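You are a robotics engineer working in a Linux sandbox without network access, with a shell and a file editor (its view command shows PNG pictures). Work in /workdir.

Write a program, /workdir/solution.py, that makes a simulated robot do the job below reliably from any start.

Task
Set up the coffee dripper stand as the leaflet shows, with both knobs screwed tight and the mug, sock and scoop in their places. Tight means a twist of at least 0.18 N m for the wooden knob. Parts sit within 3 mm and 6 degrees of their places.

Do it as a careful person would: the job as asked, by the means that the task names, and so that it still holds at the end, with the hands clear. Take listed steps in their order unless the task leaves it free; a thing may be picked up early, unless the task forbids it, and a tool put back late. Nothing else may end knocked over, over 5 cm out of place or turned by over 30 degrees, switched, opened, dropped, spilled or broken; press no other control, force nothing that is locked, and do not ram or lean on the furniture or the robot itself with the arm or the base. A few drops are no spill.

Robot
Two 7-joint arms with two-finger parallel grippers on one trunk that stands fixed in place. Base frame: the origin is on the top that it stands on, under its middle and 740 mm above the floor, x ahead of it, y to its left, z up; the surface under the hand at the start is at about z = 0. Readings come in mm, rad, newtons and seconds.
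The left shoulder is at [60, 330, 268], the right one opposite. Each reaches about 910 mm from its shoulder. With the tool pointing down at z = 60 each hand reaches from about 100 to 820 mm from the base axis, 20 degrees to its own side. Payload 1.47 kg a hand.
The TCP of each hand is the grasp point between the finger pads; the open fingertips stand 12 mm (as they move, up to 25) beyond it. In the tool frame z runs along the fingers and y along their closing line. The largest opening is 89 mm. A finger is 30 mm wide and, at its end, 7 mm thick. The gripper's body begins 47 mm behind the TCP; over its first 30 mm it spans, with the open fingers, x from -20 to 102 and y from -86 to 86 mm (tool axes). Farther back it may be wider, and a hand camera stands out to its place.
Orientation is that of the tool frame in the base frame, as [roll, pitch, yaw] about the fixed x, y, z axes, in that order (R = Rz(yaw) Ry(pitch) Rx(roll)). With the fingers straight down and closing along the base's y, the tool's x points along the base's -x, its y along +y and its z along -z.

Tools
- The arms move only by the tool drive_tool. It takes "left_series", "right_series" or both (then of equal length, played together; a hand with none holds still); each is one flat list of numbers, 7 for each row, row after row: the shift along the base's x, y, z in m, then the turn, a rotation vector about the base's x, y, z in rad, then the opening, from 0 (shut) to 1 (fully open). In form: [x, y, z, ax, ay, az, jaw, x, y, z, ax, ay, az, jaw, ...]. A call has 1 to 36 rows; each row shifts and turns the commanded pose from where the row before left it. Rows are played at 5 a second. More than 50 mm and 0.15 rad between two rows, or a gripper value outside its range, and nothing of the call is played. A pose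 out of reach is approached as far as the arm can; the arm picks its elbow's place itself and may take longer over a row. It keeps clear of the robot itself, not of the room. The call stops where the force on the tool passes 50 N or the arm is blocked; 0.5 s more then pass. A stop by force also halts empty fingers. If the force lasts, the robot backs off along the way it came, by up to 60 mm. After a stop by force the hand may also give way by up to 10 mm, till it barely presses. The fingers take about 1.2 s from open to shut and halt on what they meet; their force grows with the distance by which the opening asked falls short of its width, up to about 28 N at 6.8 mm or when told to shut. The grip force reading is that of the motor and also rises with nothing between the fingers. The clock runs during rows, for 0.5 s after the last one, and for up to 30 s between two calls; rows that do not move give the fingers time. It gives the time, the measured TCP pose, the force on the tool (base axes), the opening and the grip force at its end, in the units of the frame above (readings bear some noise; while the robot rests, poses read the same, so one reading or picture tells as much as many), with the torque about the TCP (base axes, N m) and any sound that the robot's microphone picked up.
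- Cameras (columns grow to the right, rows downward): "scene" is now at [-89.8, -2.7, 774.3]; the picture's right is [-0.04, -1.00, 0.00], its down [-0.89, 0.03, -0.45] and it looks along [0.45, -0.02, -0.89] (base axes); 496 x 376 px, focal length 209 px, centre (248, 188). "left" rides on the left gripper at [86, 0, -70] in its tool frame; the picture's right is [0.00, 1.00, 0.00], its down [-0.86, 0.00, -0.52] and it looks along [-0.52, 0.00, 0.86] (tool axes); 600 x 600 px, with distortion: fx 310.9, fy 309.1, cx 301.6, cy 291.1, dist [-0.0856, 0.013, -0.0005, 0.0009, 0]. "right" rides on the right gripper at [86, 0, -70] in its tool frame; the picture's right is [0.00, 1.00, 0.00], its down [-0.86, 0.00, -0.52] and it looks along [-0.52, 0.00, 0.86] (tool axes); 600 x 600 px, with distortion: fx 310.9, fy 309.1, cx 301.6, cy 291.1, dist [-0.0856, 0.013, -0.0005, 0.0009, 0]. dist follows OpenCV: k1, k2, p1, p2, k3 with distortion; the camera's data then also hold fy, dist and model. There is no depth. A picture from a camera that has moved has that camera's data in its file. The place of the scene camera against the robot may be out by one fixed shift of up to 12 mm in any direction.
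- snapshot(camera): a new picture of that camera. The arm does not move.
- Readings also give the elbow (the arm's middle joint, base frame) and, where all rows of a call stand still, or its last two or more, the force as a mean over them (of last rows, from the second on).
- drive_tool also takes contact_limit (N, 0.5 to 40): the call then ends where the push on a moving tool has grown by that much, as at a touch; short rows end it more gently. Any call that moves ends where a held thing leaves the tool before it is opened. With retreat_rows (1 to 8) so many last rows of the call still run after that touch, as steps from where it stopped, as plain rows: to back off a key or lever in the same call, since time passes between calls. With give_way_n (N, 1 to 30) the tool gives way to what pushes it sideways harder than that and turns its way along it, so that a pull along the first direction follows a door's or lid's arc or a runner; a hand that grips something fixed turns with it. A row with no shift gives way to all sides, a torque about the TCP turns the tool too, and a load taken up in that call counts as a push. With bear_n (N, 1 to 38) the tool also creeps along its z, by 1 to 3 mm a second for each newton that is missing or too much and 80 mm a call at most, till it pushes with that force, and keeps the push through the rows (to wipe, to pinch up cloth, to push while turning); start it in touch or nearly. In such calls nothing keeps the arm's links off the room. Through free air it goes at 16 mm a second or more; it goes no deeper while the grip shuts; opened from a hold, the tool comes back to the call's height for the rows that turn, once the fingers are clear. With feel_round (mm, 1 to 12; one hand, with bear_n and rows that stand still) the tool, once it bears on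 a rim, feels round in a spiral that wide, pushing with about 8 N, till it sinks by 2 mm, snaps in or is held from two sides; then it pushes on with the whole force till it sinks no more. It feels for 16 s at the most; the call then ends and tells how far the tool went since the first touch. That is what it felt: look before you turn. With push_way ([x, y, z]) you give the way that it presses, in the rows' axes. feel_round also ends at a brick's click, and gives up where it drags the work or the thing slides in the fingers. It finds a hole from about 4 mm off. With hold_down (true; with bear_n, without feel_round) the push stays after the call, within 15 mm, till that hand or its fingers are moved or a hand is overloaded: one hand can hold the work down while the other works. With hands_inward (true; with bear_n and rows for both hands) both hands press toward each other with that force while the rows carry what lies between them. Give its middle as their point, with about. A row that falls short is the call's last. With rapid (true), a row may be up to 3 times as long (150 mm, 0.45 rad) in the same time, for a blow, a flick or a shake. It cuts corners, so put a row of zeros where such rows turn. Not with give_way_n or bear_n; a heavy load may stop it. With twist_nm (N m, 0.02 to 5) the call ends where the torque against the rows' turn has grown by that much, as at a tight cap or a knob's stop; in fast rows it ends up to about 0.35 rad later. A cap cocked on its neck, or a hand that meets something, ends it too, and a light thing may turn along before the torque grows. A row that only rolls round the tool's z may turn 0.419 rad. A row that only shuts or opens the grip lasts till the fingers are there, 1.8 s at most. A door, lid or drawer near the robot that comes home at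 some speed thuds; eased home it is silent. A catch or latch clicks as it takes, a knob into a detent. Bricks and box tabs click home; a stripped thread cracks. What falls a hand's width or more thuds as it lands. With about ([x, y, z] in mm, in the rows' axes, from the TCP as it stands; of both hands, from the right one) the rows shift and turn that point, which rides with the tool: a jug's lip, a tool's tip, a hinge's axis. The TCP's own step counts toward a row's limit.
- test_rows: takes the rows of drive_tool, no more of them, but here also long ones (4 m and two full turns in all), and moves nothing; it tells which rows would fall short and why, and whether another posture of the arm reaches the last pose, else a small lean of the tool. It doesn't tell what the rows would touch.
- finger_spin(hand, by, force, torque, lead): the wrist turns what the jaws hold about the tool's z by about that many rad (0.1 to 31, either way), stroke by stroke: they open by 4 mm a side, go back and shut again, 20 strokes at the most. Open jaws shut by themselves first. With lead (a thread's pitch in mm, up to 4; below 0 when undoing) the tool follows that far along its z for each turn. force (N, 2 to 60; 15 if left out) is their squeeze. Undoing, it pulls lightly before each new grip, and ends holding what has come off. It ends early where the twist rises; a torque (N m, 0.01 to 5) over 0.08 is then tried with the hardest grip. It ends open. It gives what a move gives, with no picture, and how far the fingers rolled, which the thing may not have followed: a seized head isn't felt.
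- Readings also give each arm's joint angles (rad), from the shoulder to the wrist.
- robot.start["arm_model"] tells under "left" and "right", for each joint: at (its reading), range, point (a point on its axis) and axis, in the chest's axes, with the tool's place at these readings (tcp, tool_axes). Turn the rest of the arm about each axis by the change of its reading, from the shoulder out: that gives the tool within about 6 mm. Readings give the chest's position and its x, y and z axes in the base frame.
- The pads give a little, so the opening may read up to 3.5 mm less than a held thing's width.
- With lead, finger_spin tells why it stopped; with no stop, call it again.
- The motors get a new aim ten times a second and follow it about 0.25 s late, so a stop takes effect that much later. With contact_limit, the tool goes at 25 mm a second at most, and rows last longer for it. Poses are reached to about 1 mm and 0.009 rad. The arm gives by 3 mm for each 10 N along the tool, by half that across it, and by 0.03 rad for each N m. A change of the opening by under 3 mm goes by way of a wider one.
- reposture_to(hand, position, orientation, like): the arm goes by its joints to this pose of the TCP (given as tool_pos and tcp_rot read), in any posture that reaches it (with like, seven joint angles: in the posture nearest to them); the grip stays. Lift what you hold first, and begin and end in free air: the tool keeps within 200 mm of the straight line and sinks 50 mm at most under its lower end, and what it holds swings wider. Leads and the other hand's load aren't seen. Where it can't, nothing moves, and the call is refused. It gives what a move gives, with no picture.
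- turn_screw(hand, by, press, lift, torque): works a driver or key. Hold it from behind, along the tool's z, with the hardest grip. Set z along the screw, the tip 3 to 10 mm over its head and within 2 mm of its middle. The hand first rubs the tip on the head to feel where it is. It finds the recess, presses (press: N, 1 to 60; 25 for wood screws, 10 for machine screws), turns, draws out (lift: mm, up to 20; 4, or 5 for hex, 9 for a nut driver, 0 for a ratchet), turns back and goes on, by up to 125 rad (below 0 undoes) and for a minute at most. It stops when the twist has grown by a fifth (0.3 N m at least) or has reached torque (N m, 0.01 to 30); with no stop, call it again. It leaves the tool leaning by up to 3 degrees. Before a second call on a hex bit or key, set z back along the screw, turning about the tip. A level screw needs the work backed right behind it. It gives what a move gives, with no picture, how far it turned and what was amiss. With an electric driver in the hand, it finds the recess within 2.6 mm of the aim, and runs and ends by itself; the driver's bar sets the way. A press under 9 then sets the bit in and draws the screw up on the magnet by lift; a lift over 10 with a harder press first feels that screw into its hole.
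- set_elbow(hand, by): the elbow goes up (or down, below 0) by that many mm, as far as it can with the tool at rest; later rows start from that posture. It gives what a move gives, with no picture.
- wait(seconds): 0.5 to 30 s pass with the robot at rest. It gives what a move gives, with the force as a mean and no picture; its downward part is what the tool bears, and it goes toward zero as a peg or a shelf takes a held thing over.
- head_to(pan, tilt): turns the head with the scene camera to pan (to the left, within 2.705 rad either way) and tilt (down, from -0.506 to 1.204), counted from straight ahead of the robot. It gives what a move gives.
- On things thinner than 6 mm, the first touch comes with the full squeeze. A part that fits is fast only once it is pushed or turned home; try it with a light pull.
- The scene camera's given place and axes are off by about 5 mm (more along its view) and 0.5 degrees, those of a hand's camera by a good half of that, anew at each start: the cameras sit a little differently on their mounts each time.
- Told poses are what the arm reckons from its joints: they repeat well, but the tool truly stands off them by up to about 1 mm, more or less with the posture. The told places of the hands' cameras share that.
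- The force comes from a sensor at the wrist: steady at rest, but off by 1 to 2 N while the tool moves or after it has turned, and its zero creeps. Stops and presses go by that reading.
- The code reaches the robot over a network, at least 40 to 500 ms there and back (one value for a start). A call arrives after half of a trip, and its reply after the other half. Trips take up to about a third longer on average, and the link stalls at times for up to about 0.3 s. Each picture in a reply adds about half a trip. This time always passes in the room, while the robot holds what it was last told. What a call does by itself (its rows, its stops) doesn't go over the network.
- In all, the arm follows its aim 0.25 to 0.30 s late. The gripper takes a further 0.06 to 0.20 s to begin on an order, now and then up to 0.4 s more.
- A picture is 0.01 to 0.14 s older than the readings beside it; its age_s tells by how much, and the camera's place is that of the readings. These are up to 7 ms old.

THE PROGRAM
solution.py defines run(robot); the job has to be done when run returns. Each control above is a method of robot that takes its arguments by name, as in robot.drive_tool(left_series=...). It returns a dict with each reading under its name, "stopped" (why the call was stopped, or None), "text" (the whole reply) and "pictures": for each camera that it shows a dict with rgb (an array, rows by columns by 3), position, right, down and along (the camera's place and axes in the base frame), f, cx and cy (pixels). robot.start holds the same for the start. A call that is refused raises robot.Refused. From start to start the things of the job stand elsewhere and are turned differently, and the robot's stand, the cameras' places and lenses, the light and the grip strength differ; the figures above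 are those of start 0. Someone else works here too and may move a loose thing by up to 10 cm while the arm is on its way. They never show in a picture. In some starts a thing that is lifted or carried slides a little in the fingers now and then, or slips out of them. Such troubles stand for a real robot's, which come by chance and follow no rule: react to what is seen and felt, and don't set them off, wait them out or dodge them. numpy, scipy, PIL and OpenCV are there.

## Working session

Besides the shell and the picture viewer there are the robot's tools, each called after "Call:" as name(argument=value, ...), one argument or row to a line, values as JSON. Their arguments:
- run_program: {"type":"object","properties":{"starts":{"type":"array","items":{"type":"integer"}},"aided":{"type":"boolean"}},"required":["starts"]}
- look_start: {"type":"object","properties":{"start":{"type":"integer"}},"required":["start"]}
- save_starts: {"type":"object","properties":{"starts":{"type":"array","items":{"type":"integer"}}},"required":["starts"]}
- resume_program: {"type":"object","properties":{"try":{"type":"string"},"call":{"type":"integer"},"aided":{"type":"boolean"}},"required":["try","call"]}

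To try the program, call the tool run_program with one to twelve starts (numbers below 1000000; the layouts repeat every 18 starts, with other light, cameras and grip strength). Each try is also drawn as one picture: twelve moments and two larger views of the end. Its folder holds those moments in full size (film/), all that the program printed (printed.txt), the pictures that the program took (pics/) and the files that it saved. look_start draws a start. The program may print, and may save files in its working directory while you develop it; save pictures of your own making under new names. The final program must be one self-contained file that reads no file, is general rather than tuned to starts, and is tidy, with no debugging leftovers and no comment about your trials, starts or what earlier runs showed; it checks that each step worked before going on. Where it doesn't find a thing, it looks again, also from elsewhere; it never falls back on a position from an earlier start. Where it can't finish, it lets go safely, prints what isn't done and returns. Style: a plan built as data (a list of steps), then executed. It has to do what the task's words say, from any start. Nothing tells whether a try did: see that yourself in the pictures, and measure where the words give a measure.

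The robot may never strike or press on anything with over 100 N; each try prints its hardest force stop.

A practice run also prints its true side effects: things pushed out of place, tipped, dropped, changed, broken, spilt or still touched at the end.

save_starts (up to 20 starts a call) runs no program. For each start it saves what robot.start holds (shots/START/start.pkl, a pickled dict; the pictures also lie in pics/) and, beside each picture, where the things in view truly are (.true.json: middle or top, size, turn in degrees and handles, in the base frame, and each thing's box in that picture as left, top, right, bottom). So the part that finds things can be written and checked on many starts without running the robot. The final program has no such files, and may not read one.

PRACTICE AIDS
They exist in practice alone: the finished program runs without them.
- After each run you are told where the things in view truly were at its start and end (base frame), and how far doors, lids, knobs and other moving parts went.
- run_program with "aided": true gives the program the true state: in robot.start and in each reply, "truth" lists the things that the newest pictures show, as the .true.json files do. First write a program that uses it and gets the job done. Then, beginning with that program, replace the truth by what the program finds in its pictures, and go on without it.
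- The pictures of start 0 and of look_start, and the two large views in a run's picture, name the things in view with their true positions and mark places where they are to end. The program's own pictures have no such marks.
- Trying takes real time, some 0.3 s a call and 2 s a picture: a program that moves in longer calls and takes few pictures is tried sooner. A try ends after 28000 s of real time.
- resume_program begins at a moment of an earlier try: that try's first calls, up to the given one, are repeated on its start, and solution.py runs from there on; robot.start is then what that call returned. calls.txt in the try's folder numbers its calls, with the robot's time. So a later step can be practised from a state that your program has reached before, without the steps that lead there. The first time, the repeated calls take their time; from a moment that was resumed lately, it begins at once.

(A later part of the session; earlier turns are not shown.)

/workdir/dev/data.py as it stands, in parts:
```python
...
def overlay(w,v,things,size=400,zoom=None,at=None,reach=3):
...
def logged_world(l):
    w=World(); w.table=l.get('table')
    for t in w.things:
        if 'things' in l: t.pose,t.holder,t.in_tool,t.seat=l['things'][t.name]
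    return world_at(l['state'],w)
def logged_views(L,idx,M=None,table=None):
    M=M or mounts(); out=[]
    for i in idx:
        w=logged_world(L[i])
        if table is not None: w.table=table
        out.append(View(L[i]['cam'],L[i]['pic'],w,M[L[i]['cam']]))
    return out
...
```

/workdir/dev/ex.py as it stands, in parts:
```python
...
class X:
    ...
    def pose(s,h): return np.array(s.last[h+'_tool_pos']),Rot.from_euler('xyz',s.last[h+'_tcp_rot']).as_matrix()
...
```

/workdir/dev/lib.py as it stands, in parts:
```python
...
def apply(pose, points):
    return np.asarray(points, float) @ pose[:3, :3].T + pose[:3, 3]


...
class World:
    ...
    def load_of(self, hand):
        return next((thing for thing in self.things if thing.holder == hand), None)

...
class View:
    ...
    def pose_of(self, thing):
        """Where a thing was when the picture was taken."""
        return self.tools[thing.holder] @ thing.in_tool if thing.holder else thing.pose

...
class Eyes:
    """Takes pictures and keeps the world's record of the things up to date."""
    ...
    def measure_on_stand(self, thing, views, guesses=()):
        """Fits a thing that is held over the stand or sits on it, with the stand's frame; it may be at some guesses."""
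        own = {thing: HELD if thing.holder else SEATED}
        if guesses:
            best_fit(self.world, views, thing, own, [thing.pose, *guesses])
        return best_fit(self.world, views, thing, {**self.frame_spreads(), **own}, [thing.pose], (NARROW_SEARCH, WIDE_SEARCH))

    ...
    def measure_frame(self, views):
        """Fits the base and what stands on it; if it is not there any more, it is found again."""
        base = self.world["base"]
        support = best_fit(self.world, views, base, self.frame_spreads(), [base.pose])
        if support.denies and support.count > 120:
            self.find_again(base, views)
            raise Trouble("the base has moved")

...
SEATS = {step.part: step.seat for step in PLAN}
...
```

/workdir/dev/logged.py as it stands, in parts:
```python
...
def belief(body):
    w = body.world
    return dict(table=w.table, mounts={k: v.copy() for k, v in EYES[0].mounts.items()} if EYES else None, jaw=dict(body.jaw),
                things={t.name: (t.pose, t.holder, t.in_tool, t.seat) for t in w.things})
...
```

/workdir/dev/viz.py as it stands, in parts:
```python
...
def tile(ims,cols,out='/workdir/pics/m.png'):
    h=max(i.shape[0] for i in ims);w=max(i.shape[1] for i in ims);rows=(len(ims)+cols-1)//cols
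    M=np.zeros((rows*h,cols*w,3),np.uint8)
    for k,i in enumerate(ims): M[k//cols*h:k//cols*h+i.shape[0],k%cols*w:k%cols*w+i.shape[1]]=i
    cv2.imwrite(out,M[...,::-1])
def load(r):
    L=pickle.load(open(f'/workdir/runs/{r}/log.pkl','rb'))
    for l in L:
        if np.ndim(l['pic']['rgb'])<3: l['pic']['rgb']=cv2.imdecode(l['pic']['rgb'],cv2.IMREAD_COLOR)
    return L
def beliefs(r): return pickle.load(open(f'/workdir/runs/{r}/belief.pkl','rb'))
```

```bash
cd /workdir; grep -n "mug" runs/018_start136/trace.txt | head -60 | cut -c1-170; grep -n "mug" runs/018_start128/trace.txt | head -24| cut -c1-170
```

```text
5:  18   34    loose mug 5 0.89/93 belief [ 218.1 -241.8   33. ] -55/0 true [217.0, -238.0, 33.0] -56/0
14:  32   96 == mug into the recess
15:  34  103    loose mug 1 0.79/153 belief [ 217.8 -238.4   33. ] -55/0 true [217.0, -238.0, 33.0] -56/0
16:  34  103   leg mug ('left', True, np.float64(3.8)) cpu 0
17:  42  122    still mug False [0. 0.] belief [ 217.8 -238.4   33. ] -55/0 true [217.0, -238.0, 33.0] -56/0
18:  42  122   TROUBLE the mug is not where it was
19:  42  122 == mug into the recess
20:  44  126    loose mug 1 0.19/138 belief [ 217.8 -238.4   33. ] -55/0 true [217.0, -238.0, 33.0] -56/0
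21:  44  126    FIND AGAIN mug
22:  44  126    loose mug 1 0.93/120 belief [ 246.5 -293.3   33. ] -48/0 true [245.0, -293.0, 33.0] -48/0
23:  46  133    loose mug 1 0.79/152 belief [ 245.5 -292.7   33. ] -47/0 true [245.0, -293.0, 33.0] -48/0
24:  46  133   leg mug ('left', True, np.float64(3.7)) cpu 0
25:  51  148    still mug True [0.4 3.6] belief [ 245.6 -292.    33. ] -43/0 true [245.0, -293.0, 33.0] -48/0
26:  54  152    still mug False [ 0.5 26.4] belief [ 247.7 -287.6   33. ] -17/0 true [245.0, -293.0, 33.0] -48/0
27:  55  155   TROUBLE the mug is not where it was
28:  55  155 == mug into the recess
29:  57  158    loose mug 1 0.93/136 belief [ 245.6 -293.1   33. ] -48/0 true [245.0, -293.0, 33.0] -48/0
30:  57  158   leg mug ('left', True, np.float64(3.5)) cpu 0
31:  59  162    still mug True [0.9 3.7] belief [ 245.3 -292.1   33. ] -44/0 true [245.0, -293.0, 33.0] -48/0
32:  62  166    still mug False [ 0.2 30.3] belief [ 248.1 -287.2   33. ] -14/0 true [245.0, -293.0, 33.0] -48/0
33:  63  169   TROUBLE the mug is not where it was
34:  63  169 == mug into the recess
35:  65  172    loose mug 1 0.93/136 belief [ 245.7 -293.1   33. ] -48/0 true [245.0, -293.0, 33.0] -48/0
36:  65  172   leg mug ('left', True, np.float64(3.5)) cpu 0
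37:  67  176    still mug True [1.2 4.6] belief [ 245.3 -291.9   33. ] -43/0 true [245.0, -293.0, 33.0] -48/0
38:  72  183    still mug False [ 0.3 14.7] belief [ 246.7 -289.4   33.1] -28/0 true [245.0, -293.0, 33.0] -48/0
39:  73  186   TROUBLE the mug is not where it was
40:  73  186 == mug into the recess
41:  75  189    loose mug 1 0.93/136 belief [ 245.6 -293.1   33.1] -48/0 true [245.0, -293.0, 33.0] -48/0
42:  75  189   leg mug ('left', True, np.float64(3.5)) cpu 0
43:  77  192    still mug True [0.8 3. ] belief [ 245.2 -292.5   33.1] -45/0 true [245.0, -293.0, 33.0] -48/0
44:  83  201    still mug False [ 0.6 14.3] belief [ 246.4 -290.1   33.1] -31/0 true [245.0, -293.0, 33.0] -48/0
45:  84  204   TROUBLE the mug is not where it was
46:  84  204 == mug into the recess
47:  86  207    loose mug 1 0.93/137 belief [ 245.5 -293.1   33.1] -48/0 true [245.0, -293.0, 33.0] -48/0
48:  86  207   leg mug ('left', True, np.float64(3.5)) cpu 0
49:  88  210    still mug True [0.4 3.2] belief [ 245.6 -292.4   33.1] -44/0 true [245.0, -293.0, 33.0] -48/0
50:  91  215    still mug False [1.1 5.1] belief [ 245.4 -291.    33.1] -39/0 true [245.0, -293.0, 33.0] -48/0
51:  92  218   TROUBLE the mug is not where it was
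52:  92  218 == mug into the recess
53:  94  220    loose mug 1 0.93/136 belief [ 245.5 -293.2   33.1] -48/0 true [245.0, -293.0, 33.0] -48/0
54:  94  220   leg mug ('left', True, np.float64(3.5)) cpu 0
55:  96  224    still mug True [0.6 1.9] belief [ 245.2 -292.6   33.1] -46/0 true [245.0, -293.0, 33.0] -48/0
56: 101  231    still mug False [ 0.9 13.3] belief [ 246.4 -289.8   33.1] -32/0 true [245.0, -293.0, 33.0] -48/0
57: 102  234   TROUBLE the mug is not where it was
58: 102  234 == mug into the recess
59: 104  237    loose mug 1 0.94/136 belief [ 245.7 -293.2   33.1] -48/0 true [245.0, -293.0, 33.0] -48/0
60: 104  237   leg mug ('left', True, np.float64(3.5)) cpu 0
61: 106  240    still mug True [0.9 1.4] belief [ 245.1 -292.5   33.1] -46/0 true [245.0, -293.0, 33.0] -48/0
62: 109  245    still mug False [ 0.5 24. ] belief [ 247.4 -288.3   33.1] -22/0 true [245.0, -293.0, 33.0] -48/0
63: 110  248   TROUBLE the mug is not where it was
64: 110  248 == mug into the recess
65: 112  251    loose mug 1 0.93/136 belief [ 245.6 -293.3   33.1] -48/0 true [245.0, -293.0, 33.0] -48/0
66: 112  251   leg mug ('left', True, np.float64(3.5)) cpu 0
67: 114  254    still mug True [0.7 1.2] belief [ 245.3 -292.7   33.1] -47/0 true [245.0, -293.0, 33.0] -48/0
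68: 119  262    still mug False [ 0.7 10.4] belief [ 246.1 -290.7   33.1] -36/0 true [245.0, -293.0, 33.0] -48/0
69: 120  265   TROUBLE the mug is not where it was
70: 120  265 == mug into the recess
71: 122  267    loose mug 1 0.93/136 belief [ 245.5 -293.2   33.1] -48/0 true [245.0, -293.0, 33.0] -48/0
72: 122  267   leg mug ('left', True, np.float64(3.5)) cpu 0
5:  18   31    loose mug 5 0.84/68 belief [ 181.5 -292.3   33. ] 124/0 true [183.0, -286.0, 33.0] 125/0
18:  49  147 == mug into the recess
19:  51  152    loose mug 1 0.81/154 belief [ 183.6 -287.    33. ] 125/0 true [183.0, -286.0, 33.0] 125/0
20:  51  152   leg mug ('left', True, np.float64(3.8)) cpu 0
21:  56  163    still mug True [1.6 0.8] belief [ 185.2 -286.3   33. ] 124/0 true [183.0, -286.0, 33.0] 125/0
22:  60  167    still mug True [0.3 0.3] belief [ 185.4 -286.5   33. ] 125/0 true [183.0, -286.0, 33.0] 125/0
23:  61  170   TROUBLE the fingers met something on their way to the mug
24:  61  170 == mug into the recess
25:  63  173    loose mug 1 0.76/135 belief [ 184.4 -286.    33. ] 125/0 true [183.0, -286.0, 33.0] 125/0
26:  63  173   leg mug ('left', True, np.float64(3.7)) cpu 0
27:  71  188    still mug True [0.7 0.3] belief [ 184.4 -285.3   33. ] 125/0 true [183.0, -286.0, 33.0] 125/0
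28:  74  192    still mug True [0.7 0.5] belief [ 184.  -285.8   33. ] 124/0 true [183.0, -286.0, 33.0] 125/0
29:  75  194   TROUBLE the fingers met something on their way to the mug
30:  75  194 == mug into the recess
31:  77  196    loose mug 1 0.78/134 belief [ 183.7 -285.9   33. ] 125/0 true [183.0, -286.0, 33.0] 125/0
32:  77  196   leg mug ('left', True, np.float64(3.9)) cpu 0
33:  80  203    still mug True [1.2 1.5] belief [ 184.6 -286.    33. ] 126/0 true [183.0, -286.0, 33.0] 125/0
34:  85  209    still mug False [1.4 6.5] belief [ 186.5 -286.5   33. ] 120/0 true [183.0, -286.0, 33.0] 125/0
35:  86  211   TROUBLE the mug is not where it was
36:  86  211 == mug into the recess
37:  88  214    loose mug 1 0.86/157 belief [ 184.4 -285.1   33. ] 125/0 true [183.0, -286.0, 33.0] 125/0
38:  88  214   leg mug ('left', True, np.float64(3.8)) cpu 0
39:  90  217    still mug True [1.2 4.8] belief [ 183.9 -286.9   33. ] 130/0 true [183.0, -286.0, 33.0] 125/0
40:  96  226    still mug False [1.  5.9] belief [ 185.8 -286.5   33. ] 124/0 true [183.0, -286.0, 33.0] 125/0
```

```bash
cd /workdir; for s in 132 135; do grep -n -B7 -A3 "does not sit" runs/018_start$s/trace.txt | cut -c1-190; echo; done; awk '/scoop into/{p=1} p' runs/018_start129/trace.txt | cut -c1-190 | head -90
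```

```text
16-  45  113    still mug True [2.3 1.3] belief [ 201.4 -222.4   33. ] -141/0 true [200.0, -222.0, 33.0] -142/0
17-  49  119    still mug True [0.6 2.1] belief [ 201.7 -222.2   33. ] -143/0 true [200.0, -222.0, 33.0] -142/0
18-  50  122    grip left 56.8 57
19-  59  135    on stand mug 3 0.83/496 [ 1.1 26.   1.  -1.4] belief [332.5  84.8  76.9] -79/1 true [333.0, 84.0, 77.0] -77/0
20-  62  141    lower True [ 0.7 -0.1  0.8]
21-  64  141    on stand mug 2 0.94/257 [1.  0.6 0.4 0.9] belief [333.8  87.   51.8] -77/0 true [334.0, 86.0, 51.0] -76/1
22-  70  153    on stand mug 2 0.76/266 [5.8 0.4 5.2 1.6] belief [335.7  84.   52.4] -76/5 true [334.0, 85.0, 51.0] -76/0
23:  70  153   TROUBLE the mug does not sit well
24-  70  153 == mug into the recess
25-  72  157    loose mug 1 0.74/156 belief [337.5  85.8  51.2] -78/5 true [334.0, 85.0, 51.0] -76/0
26-  72  157   leg mug ('right', True, np.float64(3.3)) cpu 0

16-  42  109    still mug True [1.5 1.5] belief [ 334.8 -203.3   33. ] 51/0 true [335.0, -204.0, 33.0] 51/0
17-  45  113    still mug True [0.4 2. ] belief [ 334.7 -203.5   33. ] 49/0 true [335.0, -204.0, 33.0] 51/0
18-  46  116    grip left 57.0 57
19-  56  134    on stand mug 3 0.71/439 [ 1.5 23.6  1.2  2.4] belief [377.1  67.8  74.8] 83/1 true [378.0, 67.0, 74.0] 82/0
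20-  60  140    lower True [-0.5 -0.5  0.5]
21-  62  140    on stand mug 2 0.79/259 [ 0.3  0.8  0.4 -0.3] belief [379.3  66.9  51.8] 80/0 true [379.0, 66.0, 51.0] 80/0
22-  68  152    on stand mug 2 0.73/263 [ 4.7  1.5  5.  -1.5] belief [379.4  68.   53.4] 79/5 true [379.0, 66.0, 51.0] 80/0
23:  68  152   TROUBLE the mug does not sit well
24-  68  152 == mug into the recess
25-  70  157    loose mug 1 0.86/133 belief [378.7  66.   52. ] 80/2 true [379.0, 66.0, 51.0] 80/0
26-  70  157   leg mug ('right', True, np.float64(4.1)) cpu 0

 477  999 == scoop into its hole
 481 1009    loose scoop 1 1.00/133 belief [349.2 222.7  10.4] -64/87 true [350.0, 222.0, 9.0] -64/86
 481 1009   leg scoop ('right', True, np.float64(10.1)) cpu 3
 489 1026    still scoop True [0.4 0.4] belief [349.7 222.6  10.8] -64/86 true [350.0, 222.0, 9.0] -64/86
 492 1030    still scoop True [1.6 0.7] belief [351.  222.9   9.4] -64/87 true [350.0, 222.0, 9.0] -64/86
 493 1032    grip right 34.0 34
 504 1052    on stand scoop 3 0.88/338 [  7.9  46.9   5.1 149.3] belief [507.3 102.3 108.4] -168/5 true [507.0, 104.0, 108.0] -167/5
 535 1095    lower False [-1.1 -1.1 19.7]
 536 1096   TROUBLE the scoop did not go in
 536 1096 == scoop into its hole
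 536 1096   leg scoop ('right', True, np.float64(9.5)) cpu 3
 543 1113    on stand scoop 3 0.94/296 [ 17.4  48.1   9.8 179. ] belief [507.1  95.  109.1] -138/10 true [507.0, 96.0, 110.0] -137/10
 543 1113   TROUBLE the scoop has shifted in the fingers
 543 1113 == scoop into its hole
 543 1113   leg scoop ('right', True, np.float64(9.2)) cpu 3
 550 1131    on stand scoop 3 0.93/338 [  0.1  45.9   0.3 165.4] belief [509.9 101.2 107.7] -152/0 true [510.0, 102.0, 107.0] -151/0
 583 1180    lower False [-0.4 -1.3 19.7]
 584 1181   TROUBLE the scoop did not go in
 584 1181 == scoop into its hole
 584 1181   leg scoop ('right', True, np.float64(12.2)) cpu 6
 590 1194    on stand scoop 3 0.93/341 [  4.3  38.4   3.8 165.2] belief [510.9 102.5 100. ] -152/4 true [511.0, 103.0, 100.0] -151/3
 590 1194   TROUBLE the scoop has shifted in the fingers
 590 1194 == scoop into its hole
 590 1194   leg scoop ('right', True, np.float64(12.2)) cpu 7
 597 1215    on stand scoop 3 0.93/324 [  0.5  45.4   0.1 165.9] belief [509.2 101.  107.2] -152/0 true [510.0, 102.0, 107.0] -151/0
 601 1225    lower True [ 0.2  0.5 -0. ]
 603 1225    on stand scoop 2 0.98/163 [  0.9  -0.7   0.3 164.9] belief [510.2 102.4  61. ] -153/0 true [510.0, 103.0, 62.0] -152/0
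 610 1239    on stand scoop 2 0.98/149 [  1.5  -0.7   0.9 164.6] belief [510.1 102.7  61.1] -153/1 true [510.0, 103.0, 62.0] -152/0
 610 1239   checked scoop False [  0.    0.    0.  164.6]
 610 1239 == scoop into its hole
 610 1239    adjust scoop [  0.  164.6]
 614 1251    still scoop True [0.2 0.3] belief [509.8 102.3  61.8] -153/0 true [510.0, 103.0, 62.0] -152/0
 627 1277    on stand scoop 2 0.93/141 [  2.    0.2   0.9 111.4] belief [510.9 103.5  62. ] 153/1 true [511.0, 104.0, 62.0] 153/0
 627 1277   checked scoop False [  0.    0.    0.  111.4]
 627 1277 == scoop into its hole
 627 1277    adjust scoop [  0.  111.4]
 630 1286    still scoop True [2.5 0.1] belief [509.  105.   61.8] 154/0 true [511.0, 104.0, 62.0] 153/0
 643 1310    on stand scoop 2 0.90/153 [ 5.5  0.6  3.1 67.8] belief [509.8 104.6  62.3] 110/3 true [510.0, 103.0, 62.0] 111/0
 643 1310   TROUBLE the scoop does not sit well
 643 1310 == scoop into its hole
 645 1315    loose scoop 1 0.98/61 belief [510.5 103.3  60.9] 111/3 true [510.0, 103.0, 62.0] 111/0
 645 1315   leg scoop ('right', True, np.float64(9.1)) cpu 3
 649 1326    still scoop True [4.3 4.8] belief [509.9 104.4  58.3] 111/3 true [510.0, 103.0, 62.0] 111/0
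 652 1330    still scoop True [3.5 1.7] belief [511.7 102.1  61.3] 110/1 true [510.0, 103.0, 62.0] 111/0
 653 1332    grip right 9.7 10
 662 1349    on stand scoop 3 0.84/281 [ 3.2 46.3  1.3 46.9] belief [509.4 103.3 108. ] 89/1 true [510.0, 104.0, 107.0] 90/1
 667 1360    lower True [0.6 1.  0.9]
 669 1360    on stand scoop 2 0.90/169 [ 1.3  0.9  1.  46.7] belief [510.1 102.7  62.7] 89/1 true [510.0, 103.0, 62.0] 88/0
 676 1375    on stand scoop 2 0.91/116 [ 1.1 -0.2  1.1 45.3] belief [510.7 102.5  61.6] 88/1 true [510.0, 103.0, 62.0] 88/0
 676 1375   checked scoop False [ 0.  -0.   0.  45.3]
 676 1375 == scoop into its hole
 676 1375    adjust scoop [ 0.  45.3]
 679 1384    still scoop True [3.  0.1] belief [509.7 105.6  61.8] 88/0 true [510.0, 103.0, 62.0] 88/0
 690 1405    on stand scoop 2 0.81/153 [3.3 0.5 2.  9. ] belief [511.6 103.5  62.3] 51/2 true [511.0, 104.0, 62.0] 51/0
 690 1405   checked scoop False [0. 0. 0. 9.]
 690 1405 == scoop into its hole
 690 1405    adjust scoop [0. 9.]
 694 1415    still scoop True [1.  0.1] belief [511.4 102.9  61.8] 51/0 true [511.0, 104.0, 62.0] 51/0
 705 1434    on stand scoop 2 0.94/123 [ 2.3 -0.1  1.3  0.4] belief [511.4 103.9  61.7] 43/1 true [511.0, 104.0, 62.0] 43/0
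 705 1434   checked scoop True [ 0.  -0.   0.   0.4]
 705 1434 == review
 711 1449    on stand mug 3 0.81/151 [ 1.3 -1.5  0.9  2.1] belief [431.7  83.2  49.9] -75/1 true [432.0, 82.0, 51.0] -74/0
 711 1449   checked mug True [0.  0.  0.  2.1]
 711 1449    on stand post A 3 0.96/228 [ 1.   0.5  0.2 -3.3] belief [376.9  47.9 118.6] 39/0 true [377.0, 48.0, 118.0] -50/0
 711 1449   checked post A True [ 0.   0.   0.  -3.3]
 711 1449    on stand post B 3 0.97/193 [ 0.6 -0.   0.3 -1.8] belief [478.7 139.8 118.2] 40/0 true [478.0, 140.0, 118.0] -51/0
 711 1449   checked post B True [ 0.   0.   0.  -1.8]
 711 1449    on stand top 3 0.81/280 [   0.8    0.4    0.1 -179.7] belief [427.3  94.1 214.6] -138/0 true [427.0, 94.0, 214.0] -138/0
 711 1449   checked top True [   0.     0.     0.  -179.7]
 711 1449    on stand knob A 3 0.74/53 [  0.5  -0.7   0.7 -60.2] belief [377.6  48.1 232.9] -18/1 true [377.0, 48.0, 233.0] -96/0
 711 1449   checked knob A True [  0.    0.    0.  -60.2]
 711 1449    on stand knob B 3 0.89/76 [  1.4  -0.6   0.6 -59.9] belief [479.1 140.4 233.2] -18/1 true [478.0, 140.0, 233.0] -27/0
 711 1449   checked knob B True [  0.   -0.    0.  -59.9]
 711 1449    on stand sock 3 0.93/271 [ 1.7 -0.8  0.5 -0. ] belief [445.6  73.2 188.6] 42/1 true [445.0, 73.0, 189.0] 42/0
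 711 1449   checked sock True [ 0.  0.  0. -0.]
 711 1449    on stand scoop 3 0.94/140 [ 1.9 -0.4  0.7  0.1] belief [511.7 104.5  61.5] 42/1 true [511.0, 104.0, 62.0] 43/0
 711 1449   checked scoop True [0.  0.  0.  0.1]
 713 1472 VERDICT mug [ 2 -1  0] t0 y3; post A [0 0 0] t0; post B [0 1 0] t0; top [-1  0  0] t0; knob A [0 0 0] t0; knob B [0 1 0] t0; sock [-2  1  0] t0 y0; scoop [0 1 0] t0 y1
```

```bash
cd /workdir/dev; export OMP_NUM_THREADS=1 OPENBLAS_NUM_THREADS=1; cat lows.py; cat > lows2.py <<'E'
from data import *
import lib
for f in sorted(glob.glob(f'/workdir/runs/{sys.argv[1]}/belief.pkl')):
    run=f.split('/')[3]; B=beliefs(run); rows=[]
    for k in sorted(B):
        b=B[k]; c,a=b['next']
        if k+1 not in B or 'lower' not in b['stack'][:4] or 'contact_limit' not in a: continue
        w=logged_world(B[k+1]); h='left' if 'left_series' in a else 'right'; load=w.load_of(h)
        if load is None or load.shape is not getattr(lib,sys.argv[2]): continue
        s=B[k+1]['state']; z=load.pose[2,3]-SEATS[load.name][2,3]
        rows.append((k+1,load.name,np.array(b['state'][h+'_tool_pos'][:2]),z,np.array(s[h+'_force']),np.array(b['state'][h+'_force']),np.array(s[h+'_torque'])))
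    last=None
    for k,n,p,z,F,F0,T in rows:
        if last is None or k-last>9: print(run[-3:],n); p0=p
        last=k; print('    ',k,(p-p0).round(1),'z %.1f'%z,'F',F,'F0',F0)
E
python3 lows2.py '018_*' SCOOP
```

```text
from data import *
def lows(pattern,shape):
    for f in sorted(glob.glob(f'/workdir/runs/{pattern}/belief.pkl')):
        B=pickle.load(open(f,'rb')); line=''; last=-9
        for k in B:
            c,a=B[k]['next']
            if c=='drive_tool' and 'lower' in B[k]['stack'] and k+1 in B and ('contact_limit' in a or 'bear_n' in a):
                w=logged_world(B[k+1]); h='left' if 'left_series' in a else 'right'; t=w.load_of(h)
                if t is None or t.shape is not shape: continue
                st=next(s for s in PLAN if s.part==t.name); off=inverse(w['base'].pose@st.seat)@t.pose
                if k-last>8: line+='\n%s %d %s %s tool z %s:'%(f.split('/')[3][-3:],k+1,t.name,h[0],(inverse(w['base'].pose)@w.tool[h])[:3,2].round(1))
                last=k; line+=' %s(%.1f %.1f|%.1f)'%('B' if 'bear_n' in a else '',*off[:3,3])
        print(line,end='')
if __name__=='__main__': lows(sys.argv[1],globals()[sys.argv[2]])
126 scoop
     621 [0. 0.] z 16.6 F [ 0.1 -0.3  1.1] F0 [-4.4 -2.8  0.7]
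     626 [1.8 0.8] z 16.5 F [ 0.1 -0.3  0.3] F0 [0.4 0.  0.1]
     633 [-0.5  0.4] z 16.7 F [ 0.1 -0.3  1. ] F0 [-0.2  0.  -0.3]
     637 [0.9 1.5] z 16.8 F [-0.3 -0.3  0.9] F0 [ 0.2  0.2 -0.1]
     641 [ 1.  -0.3] z 16.7 F [-0.1 -0.2  1.2] F0 [ 0.  -0.2 -0.3]
127 scoop
     605 [0. 0.] z 18.4 F [0.4 0.  0.2] F0 [ 0.2 -0.2 -0.1]
     608 [1.6 0.1] z 18.0 F [ 0.4  0.1 -0.1] F0 [-0.3  0.1 -0.2]
     612 [-0.8  0.2] z 17.8 F [ 0.1 -0.1  0.3] F0 [ 0.4 -0.4 -0.4]
     616 [0.2 1.4] z 17.4 F [ 0.1  0.  -0.2] F0 [0.  0.1 0.2]
     622 [ 0.  -1.2] z 17.1 F [ 0.  -0.1  0.3] F0 [ 0.2 -0.3 -0.6]
127 scoop
     638 [0. 0.] z 18.4 F [-0.2 -0.4  0.1] F0 [ 0.1  0.6 -0.3]
     642 [1.2 0. ] z 17.7 F [ 0.1 -0.3  0.1] F0 [-0.1 -0.5  0.1]
     646 [-1.3  0.2] z 17.3 F [0.1 0.1 0. ] F0 [-0.2 -0.1 -0.1]
     650 [0.  1.3] z 16.8 F [0.4 0.1 0.2] F0 [ 0.   0.1 -0.2]
     657 [ 0. -2.] z 16.8 F [ 0.1 -0.5  0.7] F0 [0.2 0.  0. ]
127 scoop
     691 [0. 0.] z 0.1 F [-0.3  0.  -0.4] F0 [ 0.2 -0.2  0.1]
128 scoop
     601 [0. 0.] z -0.2 F [ 1.  -0.4  0.1] F0 [-0.6  0.6 -0.6]
129 scoop
     511 [0. 0.] z 15.9 F [0.3 0.4 0.5] F0 [-0.2  0.2 -0.5]
     516 [1.6 0. ] z 15.4 F [0.2 0.  0.8] F0 [-0.2  0.3 -0.4]
     523 [-0.7 -0.3] z 14.6 F [0.2 0.2 0.3] F0 [-0.3 -0.1  0.2]
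     527 [1.  0.9] z 13.8 F [-0.2  0.1 -0.2] F0 [ 0.   0.4 -0.1]
     534 [ 1.2 -1.5] z 12.8 F [-0.1 -0.1  0.1] F0 [ 0.   0.1 -0.2]
129 scoop
     557 [0. 0.] z 6.5 F [1.4 1.2 0.2] F0 [-0.1  0.  -0.7]
     564 [ 1.1 -0.2] z 6.3 F [-0.6  0.5  0.3] F0 [ 0.1 -0.2 -0.3]
     571 [-1.6  0. ] z 10.1 F [ 0.8  0.7 -0.4] F0 [2.3 1.3 4.1]
     576 [0.  0.7] z 6.2 F [-0.8  1.   0. ] F0 [-0.2  0.  -0.1]
     582 [-0.1 -1.3] z 6.5 F [0.7 1.4 1.1] F0 [2.8 1.  2.5]
129 scoop
     601 [0. 0.] z 0.2 F [0.5 0.6 0.7] F0 [-0.2  0.  -0.2]
129 scoop
     667 [0. 0.] z 1.2 F [0.6 0.8 1.5] F0 [ 0.2  0.1 -0.2]
131 scoop
     498 [0. 0.] z 1.3 F [-0.1  0.1 -0.1] F0 [-0.9  1.  -0.7]
132 scoop
     581 [0. 0.] z 0.2 F [-0.5  0.   1.1] F0 [-0.2 -0.7 -0.2]
133 scoop
     498 [0. 0.] z 15.9 F [ 0.  -0.2  0. ] F0 [-0.7 -0.8  0.7]
     503 [0.6 0.2] z -0.0 F [-0.5  0.   1.5] F0 [ 0.1 -0.3  0.1]
134 scoop
     471 [0. 0.] z 0.5 F [-1.3 -0.4  1.4] F0 [-0.1  0.  -0.5]
136 scoop
     566 [0. 0.] z 2.1 F [0.2 0.4 0.6] F0 [-1.9 -0.4 -1.4]
137 scoop
     620 [0. 0.] z 16.6 F [-0.1  0.2  0.3] F0 [ 1.   0.  -0.5]
     627 [1.3 0.7] z 16.7 F [-0.1  0.2  0.7] F0 [-0.1  0.  -0.3]
     634 [-1.1  0.5] z 16.6 F [-0.1  0.5  0.8] F0 [ 0.1  0.  -0.1]
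     638 [0.9 1.6] z 16.6 F [0.  0.  0.6] F0 [0.  0.1 0. ]
     641 [ 1.  -0.8] z 16.7 F [0.  0.  0.6] F0 [-0.1  0.1 -0.4]
137 scoop
     654 [0. 0.] z 17.0 F [0.2 0.  0.6] F0 [0.  0.1 0.1]
     657 [1.  0.1] z 16.6 F [-0.2 -0.3  0.6] F0 [ 0.   0.1 -0.3]
     664 [-1.1 -0.2] z 16.6 F [0.1 0.  0.6] F0 [ 0.  -0.1 -0.2]
     671 [0.3 1.4] z 16.3 F [-0.2  0.   0.6] F0 [ 0.2 -0.2 -0.1]
     674 [-0.6 -1.2] z 16.3 F [0.  0.1 0.2] F0 [-0.2 -0.1  0. ]
137 scoop
     707 [0. 0.] z 17.2 F [0.  0.4 0.5] F0 [0.5 0.3 0. ]
     714 [ 1.4 -0.3] z 17.2 F [-0.2  0.3  0.6] F0 [ 0.3  0.  -0.4]
     718 [-1.  -0.1] z 17.0 F [0.3 0.  1. ] F0 [-0.2  0.2  0. ]
     721 [0.  0.4] z 17.1 F [0.1 0.3 0.6] F0 [ 0.2 -0.2 -0.2]
     725 [-0.3 -1.7] z 16.9 F [-0.1  0.2  0.5] F0 [0.  0.3 0.1]
137 scoop
     740 [0. 0.] z 0.8 F [0.3 0.8 0.7] F0 [-0.2 -0.1 -0.2]
```

```bash
cd /workdir; awk '/scoop into/{p=1} p' runs/018_start137/trace.txt | cut -c1-190 | head -90 | grep -v "== scoop"; awk '/scoop into/{p=1} p' runs/018_start127/trace.txt | cut -c1-190 | head -30 | grep -v "== scoop"
```

```text
 597 1078    loose scoop 1 0.99/129 belief [568.4 213.9  10.5] 106/86 true [568.0, 213.0, 9.0] 106/86
 597 1078   leg scoop ('left', True, np.float64(10.9)) cpu 7
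 600 1090    still scoop True [1.9 3.6] belief [567.7 212.5   8.7] 106/89 true [568.0, 213.0, 9.0] 106/86
 603 1093    still scoop True [1.1 3.5] belief [568.1 212.6  10.5] 106/88 true [568.0, 213.0, 9.0] 106/86
 604 1095    grip left 34.0 34
 613 1110    on stand scoop 3 0.91/226 [   1.3   45.4    0.6 -105.9] belief [535.1  60.6 106.8] -49/1 true [535.0, 60.0, 106.0] -49/2
 642 1144    lower False [-0.1 -1.4 20.2]
 643 1146   TROUBLE the scoop did not go in
 643 1146   leg scoop ('left', True, np.float64(12.8)) cpu 6
 650 1160    on stand scoop 3 0.89/224 [   1.7   46.     0.8 -106. ] belief [535.1  61.  107.5] -49/1 true [536.0, 60.0, 106.0] -48/2
 675 1189    lower False [ 0.1 -0.8 20.6]
 676 1190   TROUBLE the scoop did not go in
 676 1190   leg scoop ('left', False, np.float64(13.7)) cpu 7
 685 1214    loose scoop 1 1.00/128 belief [339.3 113.4   9.9] -41/86 true [340.0, 112.0, 9.0] -41/86
 685 1214   leg scoop ('left', True, np.float64(10.3)) cpu 3
 687 1219    still scoop True [1.4 0.4] belief [338.7 112.8  10.9] -41/86 true [340.0, 112.0, 9.0] -41/86
 692 1225    still scoop True [0.9 1.5] belief [339.4 113.1   9.5] -41/88 true [340.0, 112.0, 9.0] -41/86
 693 1227    grip left 34.0 34
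 704 1247    on stand scoop 3 0.91/270 [   3.6   45.8    1.9 -118.5] belief [535.3  58.6 107.2] -61/2 true [536.0, 58.0, 106.0] -60/2
 726 1273    lower False [ 0.1 -1.2 19.9]
 727 1274   TROUBLE the scoop did not go in
 727 1274   leg scoop ('left', True, np.float64(11.7)) cpu 6
 734 1288    on stand scoop 3 0.94/311 [   2.4   45.     1.2 -118.4] belief [533.9  60.  106.5] -61/1 true [534.0, 59.0, 106.0] -62/1
 740 1300    lower True [0.4 0.8 1. ]
 742 1300    on stand scoop 2 0.90/162 [   1.2    0.6    0.4 -120. ] belief [535.5  61.1  62.1] -63/0 true [536.0, 60.0, 62.0] -64/0
 748 1311    on stand scoop 2 0.92/145 [   2.1    1.1    0.5 -118.1] belief [536.5  61.2  62.6] -61/0 true [537.0, 60.0, 62.0] -63/0
 748 1311   checked scoop False [   0.     0.     0.  -118.1]
 748 1311    adjust scoop [  0.  118.1]
 753 1323    still scoop True [2.8 0.2] belief [536.4  62.4  61.5] -61/0 true [537.0, 60.0, 62.0] -63/0
 767 1348    on stand scoop 2 0.99/144 [  1.6   0.3   0.4 -98. ] belief [536.7  60.7  61.8] -41/0 true [537.0, 61.0, 62.0] -41/0
 767 1348   checked scoop False [  0.   0.   0. -98.]
 767 1348    adjust scoop [ 0. 98.]
 770 1356    still scoop True [2.3 0.3] belief [536.5  61.7  61.5] -41/0 true [537.0, 61.0, 62.0] -41/0
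 782 1381    on stand scoop 2 0.86/143 [  3.   -0.1   1.3 -76.3] belief [538.3  61.3  61.4] -19/1 true [537.0, 61.0, 62.0] -20/0
 782 1381   checked scoop False [  0.    0.    0.  -76.3]
 782 1381    adjust scoop [ 0.  76.3]
 785 1390    still scoop True [2.  0.4] belief [536.9  61.6  61.5] -19/0 true [537.0, 61.0, 62.0] -20/0
 796 1411    on stand scoop 2 0.90/145 [  2.5   0.2   0.9 -54.9] belief [537.9  60.8  61.7] 2/1 true [537.0, 61.0, 62.0] 3/0
 796 1411   checked scoop False [  0.    0.    0.  -54.9]
 796 1411    adjust scoop [ 0.  54.9]
 799 1416    still scoop True [1.2 0.5] belief [538.   60.3  61.5] 3/0 true [537.0, 61.0, 62.0] 3/0
 809 1432    on stand scoop 2 0.89/148 [  2.8   0.2   1.1 -37.3] belief [538.   60.9  61.7] 20/1 true [537.0, 61.0, 62.0] 20/0
 809 1432   checked scoop False [  0.    0.    0.  -37.3]
 809 1432    adjust scoop [ 0.  37.3]
 812 1441    still scoop True [2.  0.4] belief [537.1  61.4  61.5] 20/0 true [537.0, 61.0, 62.0] 20/0
 823 1460    on stand scoop 2 0.86/147 [  2.7   0.1   0.9 -15.9] belief [538.2  61.1  61.6] 41/1 true [537.0, 61.0, 62.0] 41/0
 823 1460   checked scoop False [  0.    0.    0.  -15.9]
 823 1460    adjust scoop [ 0.  15.9]
 826 1469    still scoop True [1.8 0.3] belief [537.   61.3  61.6] 42/0 true [537.0, 61.0, 62.0] 41/0
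 839 1490    on stand scoop 2 0.76/145 [2.1 0.1 0.8 1.6] belief [538.2  60.5  61.6] 59/1 true [537.0, 61.0, 62.0] 58/0
 839 1490   checked scoop True [0.  0.  0.  1.6]
 839 1490 == review
 846 1501    on stand mug 3 0.75/182 [ 1.9 -1.   2.7  2.9] belief [464.7  19.8  50.4] -59/3 true [465.0, 20.0, 51.0] -61/0
 846 1501   checked mug True [0.  0.  0.  2.9]
 846 1501    on stand post A 3 0.87/172 [  1.    0.5   0.1 -96.6] belief [422.9 -26.6 118.6] -40/0 true [422.0, -27.0, 118.0] -125/0
 846 1501   checked post A True [  0.    0.    0.  -96.6]
 846 1501    on stand post B 3 0.97/182 [  1.5   0.1   0.2 174.8] belief [497.2  87.8 118.2] -128/0 true [496.0, 87.0, 118.0] 144/0
 846 1501   checked post B True [  0.    0.    0.  174.8]
 846 1501    on stand top 3 0.75/295 [   0.8    0.5    0.2 -179.5] belief [459.5  29.7 214.6] -123/0 true [459.0, 30.0, 214.0] -123/0
 846 1501   checked top True [   0.     0.     0.  -179.5]
 846 1501    on stand knob A 3 0.69/54 [ 0.9 -1.1  0.2 -5.3] belief [422.2 -27.5 232.5] 52/0 true [422.0, -27.0, 233.0] 22/0
 846 1501   checked knob A True [ 0.   0.   0.  -5.3]
 846 1501    on stand knob B 3 0.69/54 [ 0.  -1.   0.5  8.1] belief [497.1  87.5 232.6] 65/0 true [496.0, 87.0, 233.0] 122/0
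 846 1501   checked knob B True [0.  0.  0.  8.1]
 846 1501    on stand sock 3 0.87/268 [ 1.6 -0.5  0.7 -0.1] belief [483.8  15.2 188.9] 57/1 true [483.0, 15.0, 189.0] 57/0
 846 1501   checked sock True [ 0.   0.   0.  -0.1]
 846 1501    on stand scoop 3 0.85/110 [ 1.8 -0.2  0.6  1.8] belief [538.2  61.6  61.3] 59/1 true [537.0, 61.0, 62.0] 58/0
 846 1501   checked scoop True [0.  0.  0.  1.8]
 848 1523 VERDICT mug [1 0 0] t0 y1; post A [0 0 0] t0; post B [0 0 0] t0; top [0 0 0] t0; knob A [0 0 0] t0; knob B [0 0 0] t0; sock [0 1 0] t0 y0; scoop [0 1 0] t0 y1
 580 1300    loose scoop 1 0.96/136 belief [536.3 105.3   9.1] -70/87 true [536.0, 105.0, 9.0] -71/86
 580 1300   leg scoop ('left', True, np.float64(9.9)) cpu 3
 584 1310    still scoop True [5.2 3.3] belief [535.8 104.3  10.9] -70/90 true [536.0, 105.0, 9.0] -71/86
 588 1316    still scoop True [1.8 1.9] belief [536.2 104.3  10.9] -71/88 true [536.0, 105.0, 9.0] -71/86
 589 1319    grip left 33.9 34
 598 1359    on stand scoop 1 0.80/149 [   3.3   47.9    3.9 -120.2] belief [219.7 120.2 108.9] 167/4 true [221.0, 119.0, 107.0] 168/2
 623 1396    lower False [ 1.1 -1.1 20.1]
 624 1397   TROUBLE the scoop did not go in
 624 1397   leg scoop ('left', True, np.float64(10.7)) cpu 7
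 627 1411   TROUBLE the left arm cannot get there with the scoop
 627 1411   leg scoop ('left', True, np.float64(12.1)) cpu 6
 631 1426    on stand scoop 1 0.80/138 [   3.8   46.4    2.4 -119.5] belief [216.5 120.1 107.4] 168/2 true [218.0, 120.0, 105.0] 168/6
 658 1479    lower False [-0.7 -1.9 20.5]
 659 1480   TROUBLE the scoop did not go in
 659 1480   leg scoop ('left', True, np.float64(13.9)) cpu 7
 662 1494   TROUBLE the left arm cannot get there with the scoop
 662 1494   leg scoop ('left', False, np.float64(13.6)) cpu 7
 668 1516    loose scoop 1 1.00/128 belief [258.5  -7.4  11. ] 84/86 true [259.0, -8.0, 9.0] 84/86
 668 1516   leg scoop ('left', True, np.float64(9.9)) cpu 3
 671 1523    still scoop True [1.5 3.3] belief [258.5  -7.1   9.5] 84/89 true [259.0, -8.0, 9.0] 84/86
 674 1528    still scoop True [0.8 1. ] belief [259.1  -7.1  11. ] 84/88 true [259.0, -8.0, 9.0] 84/86
 675 1530    grip left 33.9 34
 688 1556    on stand scoop 3 0.79/432 [   6.3   44.8    2.2 -133.2] belief [220.2 122.7 106. ] 154/2 true [220.0, 122.0, 105.0] 150/3
 691 1564    lower True [ 0.3 -0.4  0.5]
```

```bash
cd /workdir/dev; export OMP_NUM_THREADS=1 OPENBLAS_NUM_THREADS=1; cat > replay.py <<'E'
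from data import *
def case(run,call,n=3):
    """world and the last n views up to a call"""
    L=[l for l in load(run) if l['call']<=call][-n:]
    M={k:v.copy() for k,v in L[-1]['mounts'].items()}
    V=logged_views(L,range(len(L)),M); w=logged_world(L[-1])
    e=Eyes.__new__(Eyes); e.world=w; e.mounts=M
    return w,e,V,L
def truth(L,name):
    return next((t for l in L[::-1] for t in l['truth'] or [] if name in t['name']),None)
E
cat > t2.py <<'E'
from replay import *
ims=[]
for run,call in (('018_start137',613),('018_start137',704),('018_start129',504)):
    w,e,V,L=case(run,call); s=w['scoop']
    e.measure_frame(V); print(e.measure_on_stand(s,V), s.pose[:3,3], apply(w['base'].pose,(68,-44,22)), truth(L,'scoop') and truth(L,'coffee scoop'))
    for v in V: ims.append(overlay(w,v,[s,w['base']],500,zoom=3 if v is not V[-1] else 1.5,at=apply(v.pose_of(s),(0,0,35))))
tile(ims,3)
E
python3 t2.py
```

```text
Support(share=np.float64(0.911504424778761), count=np.int64(226)) [534.71  60.03  51.34] [535.88  59.6   21.98] {'name': 'coffee scoop', 'centre': [535.0, 60.0, 106.0], 'size': [34.0, 20.0, 111.0], 'yaw': -49.0, 'tilt': 2, 'foot_top_z': [50.0, 162.0]}
Support(share=np.float64(0.9148148148148149), count=np.int64(270)) [535.22  56.74  51.75] [535.24  60.29  21.98] {'name': 'coffee scoop', 'centre': [536.0, 58.0, 106.0], 'size': [34.0, 20.0, 111.0], 'yaw': -60.0, 'tilt': 2, 'foot_top_z': [50.0, 163.0]}
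Support(share=np.float64(0.8846153846153846), count=np.int64(338)) [502.9  104.31  53.09] [510.32 101.41  22.24] {'name': 'coffee scoop', 'centre': [507.0, 104.0, 108.0], 'size': [34.0, 20.0, 111.0], 'yaw': -167.0, 'tilt': 5, 'foot_top_z': [51.0, 165.0]}
```

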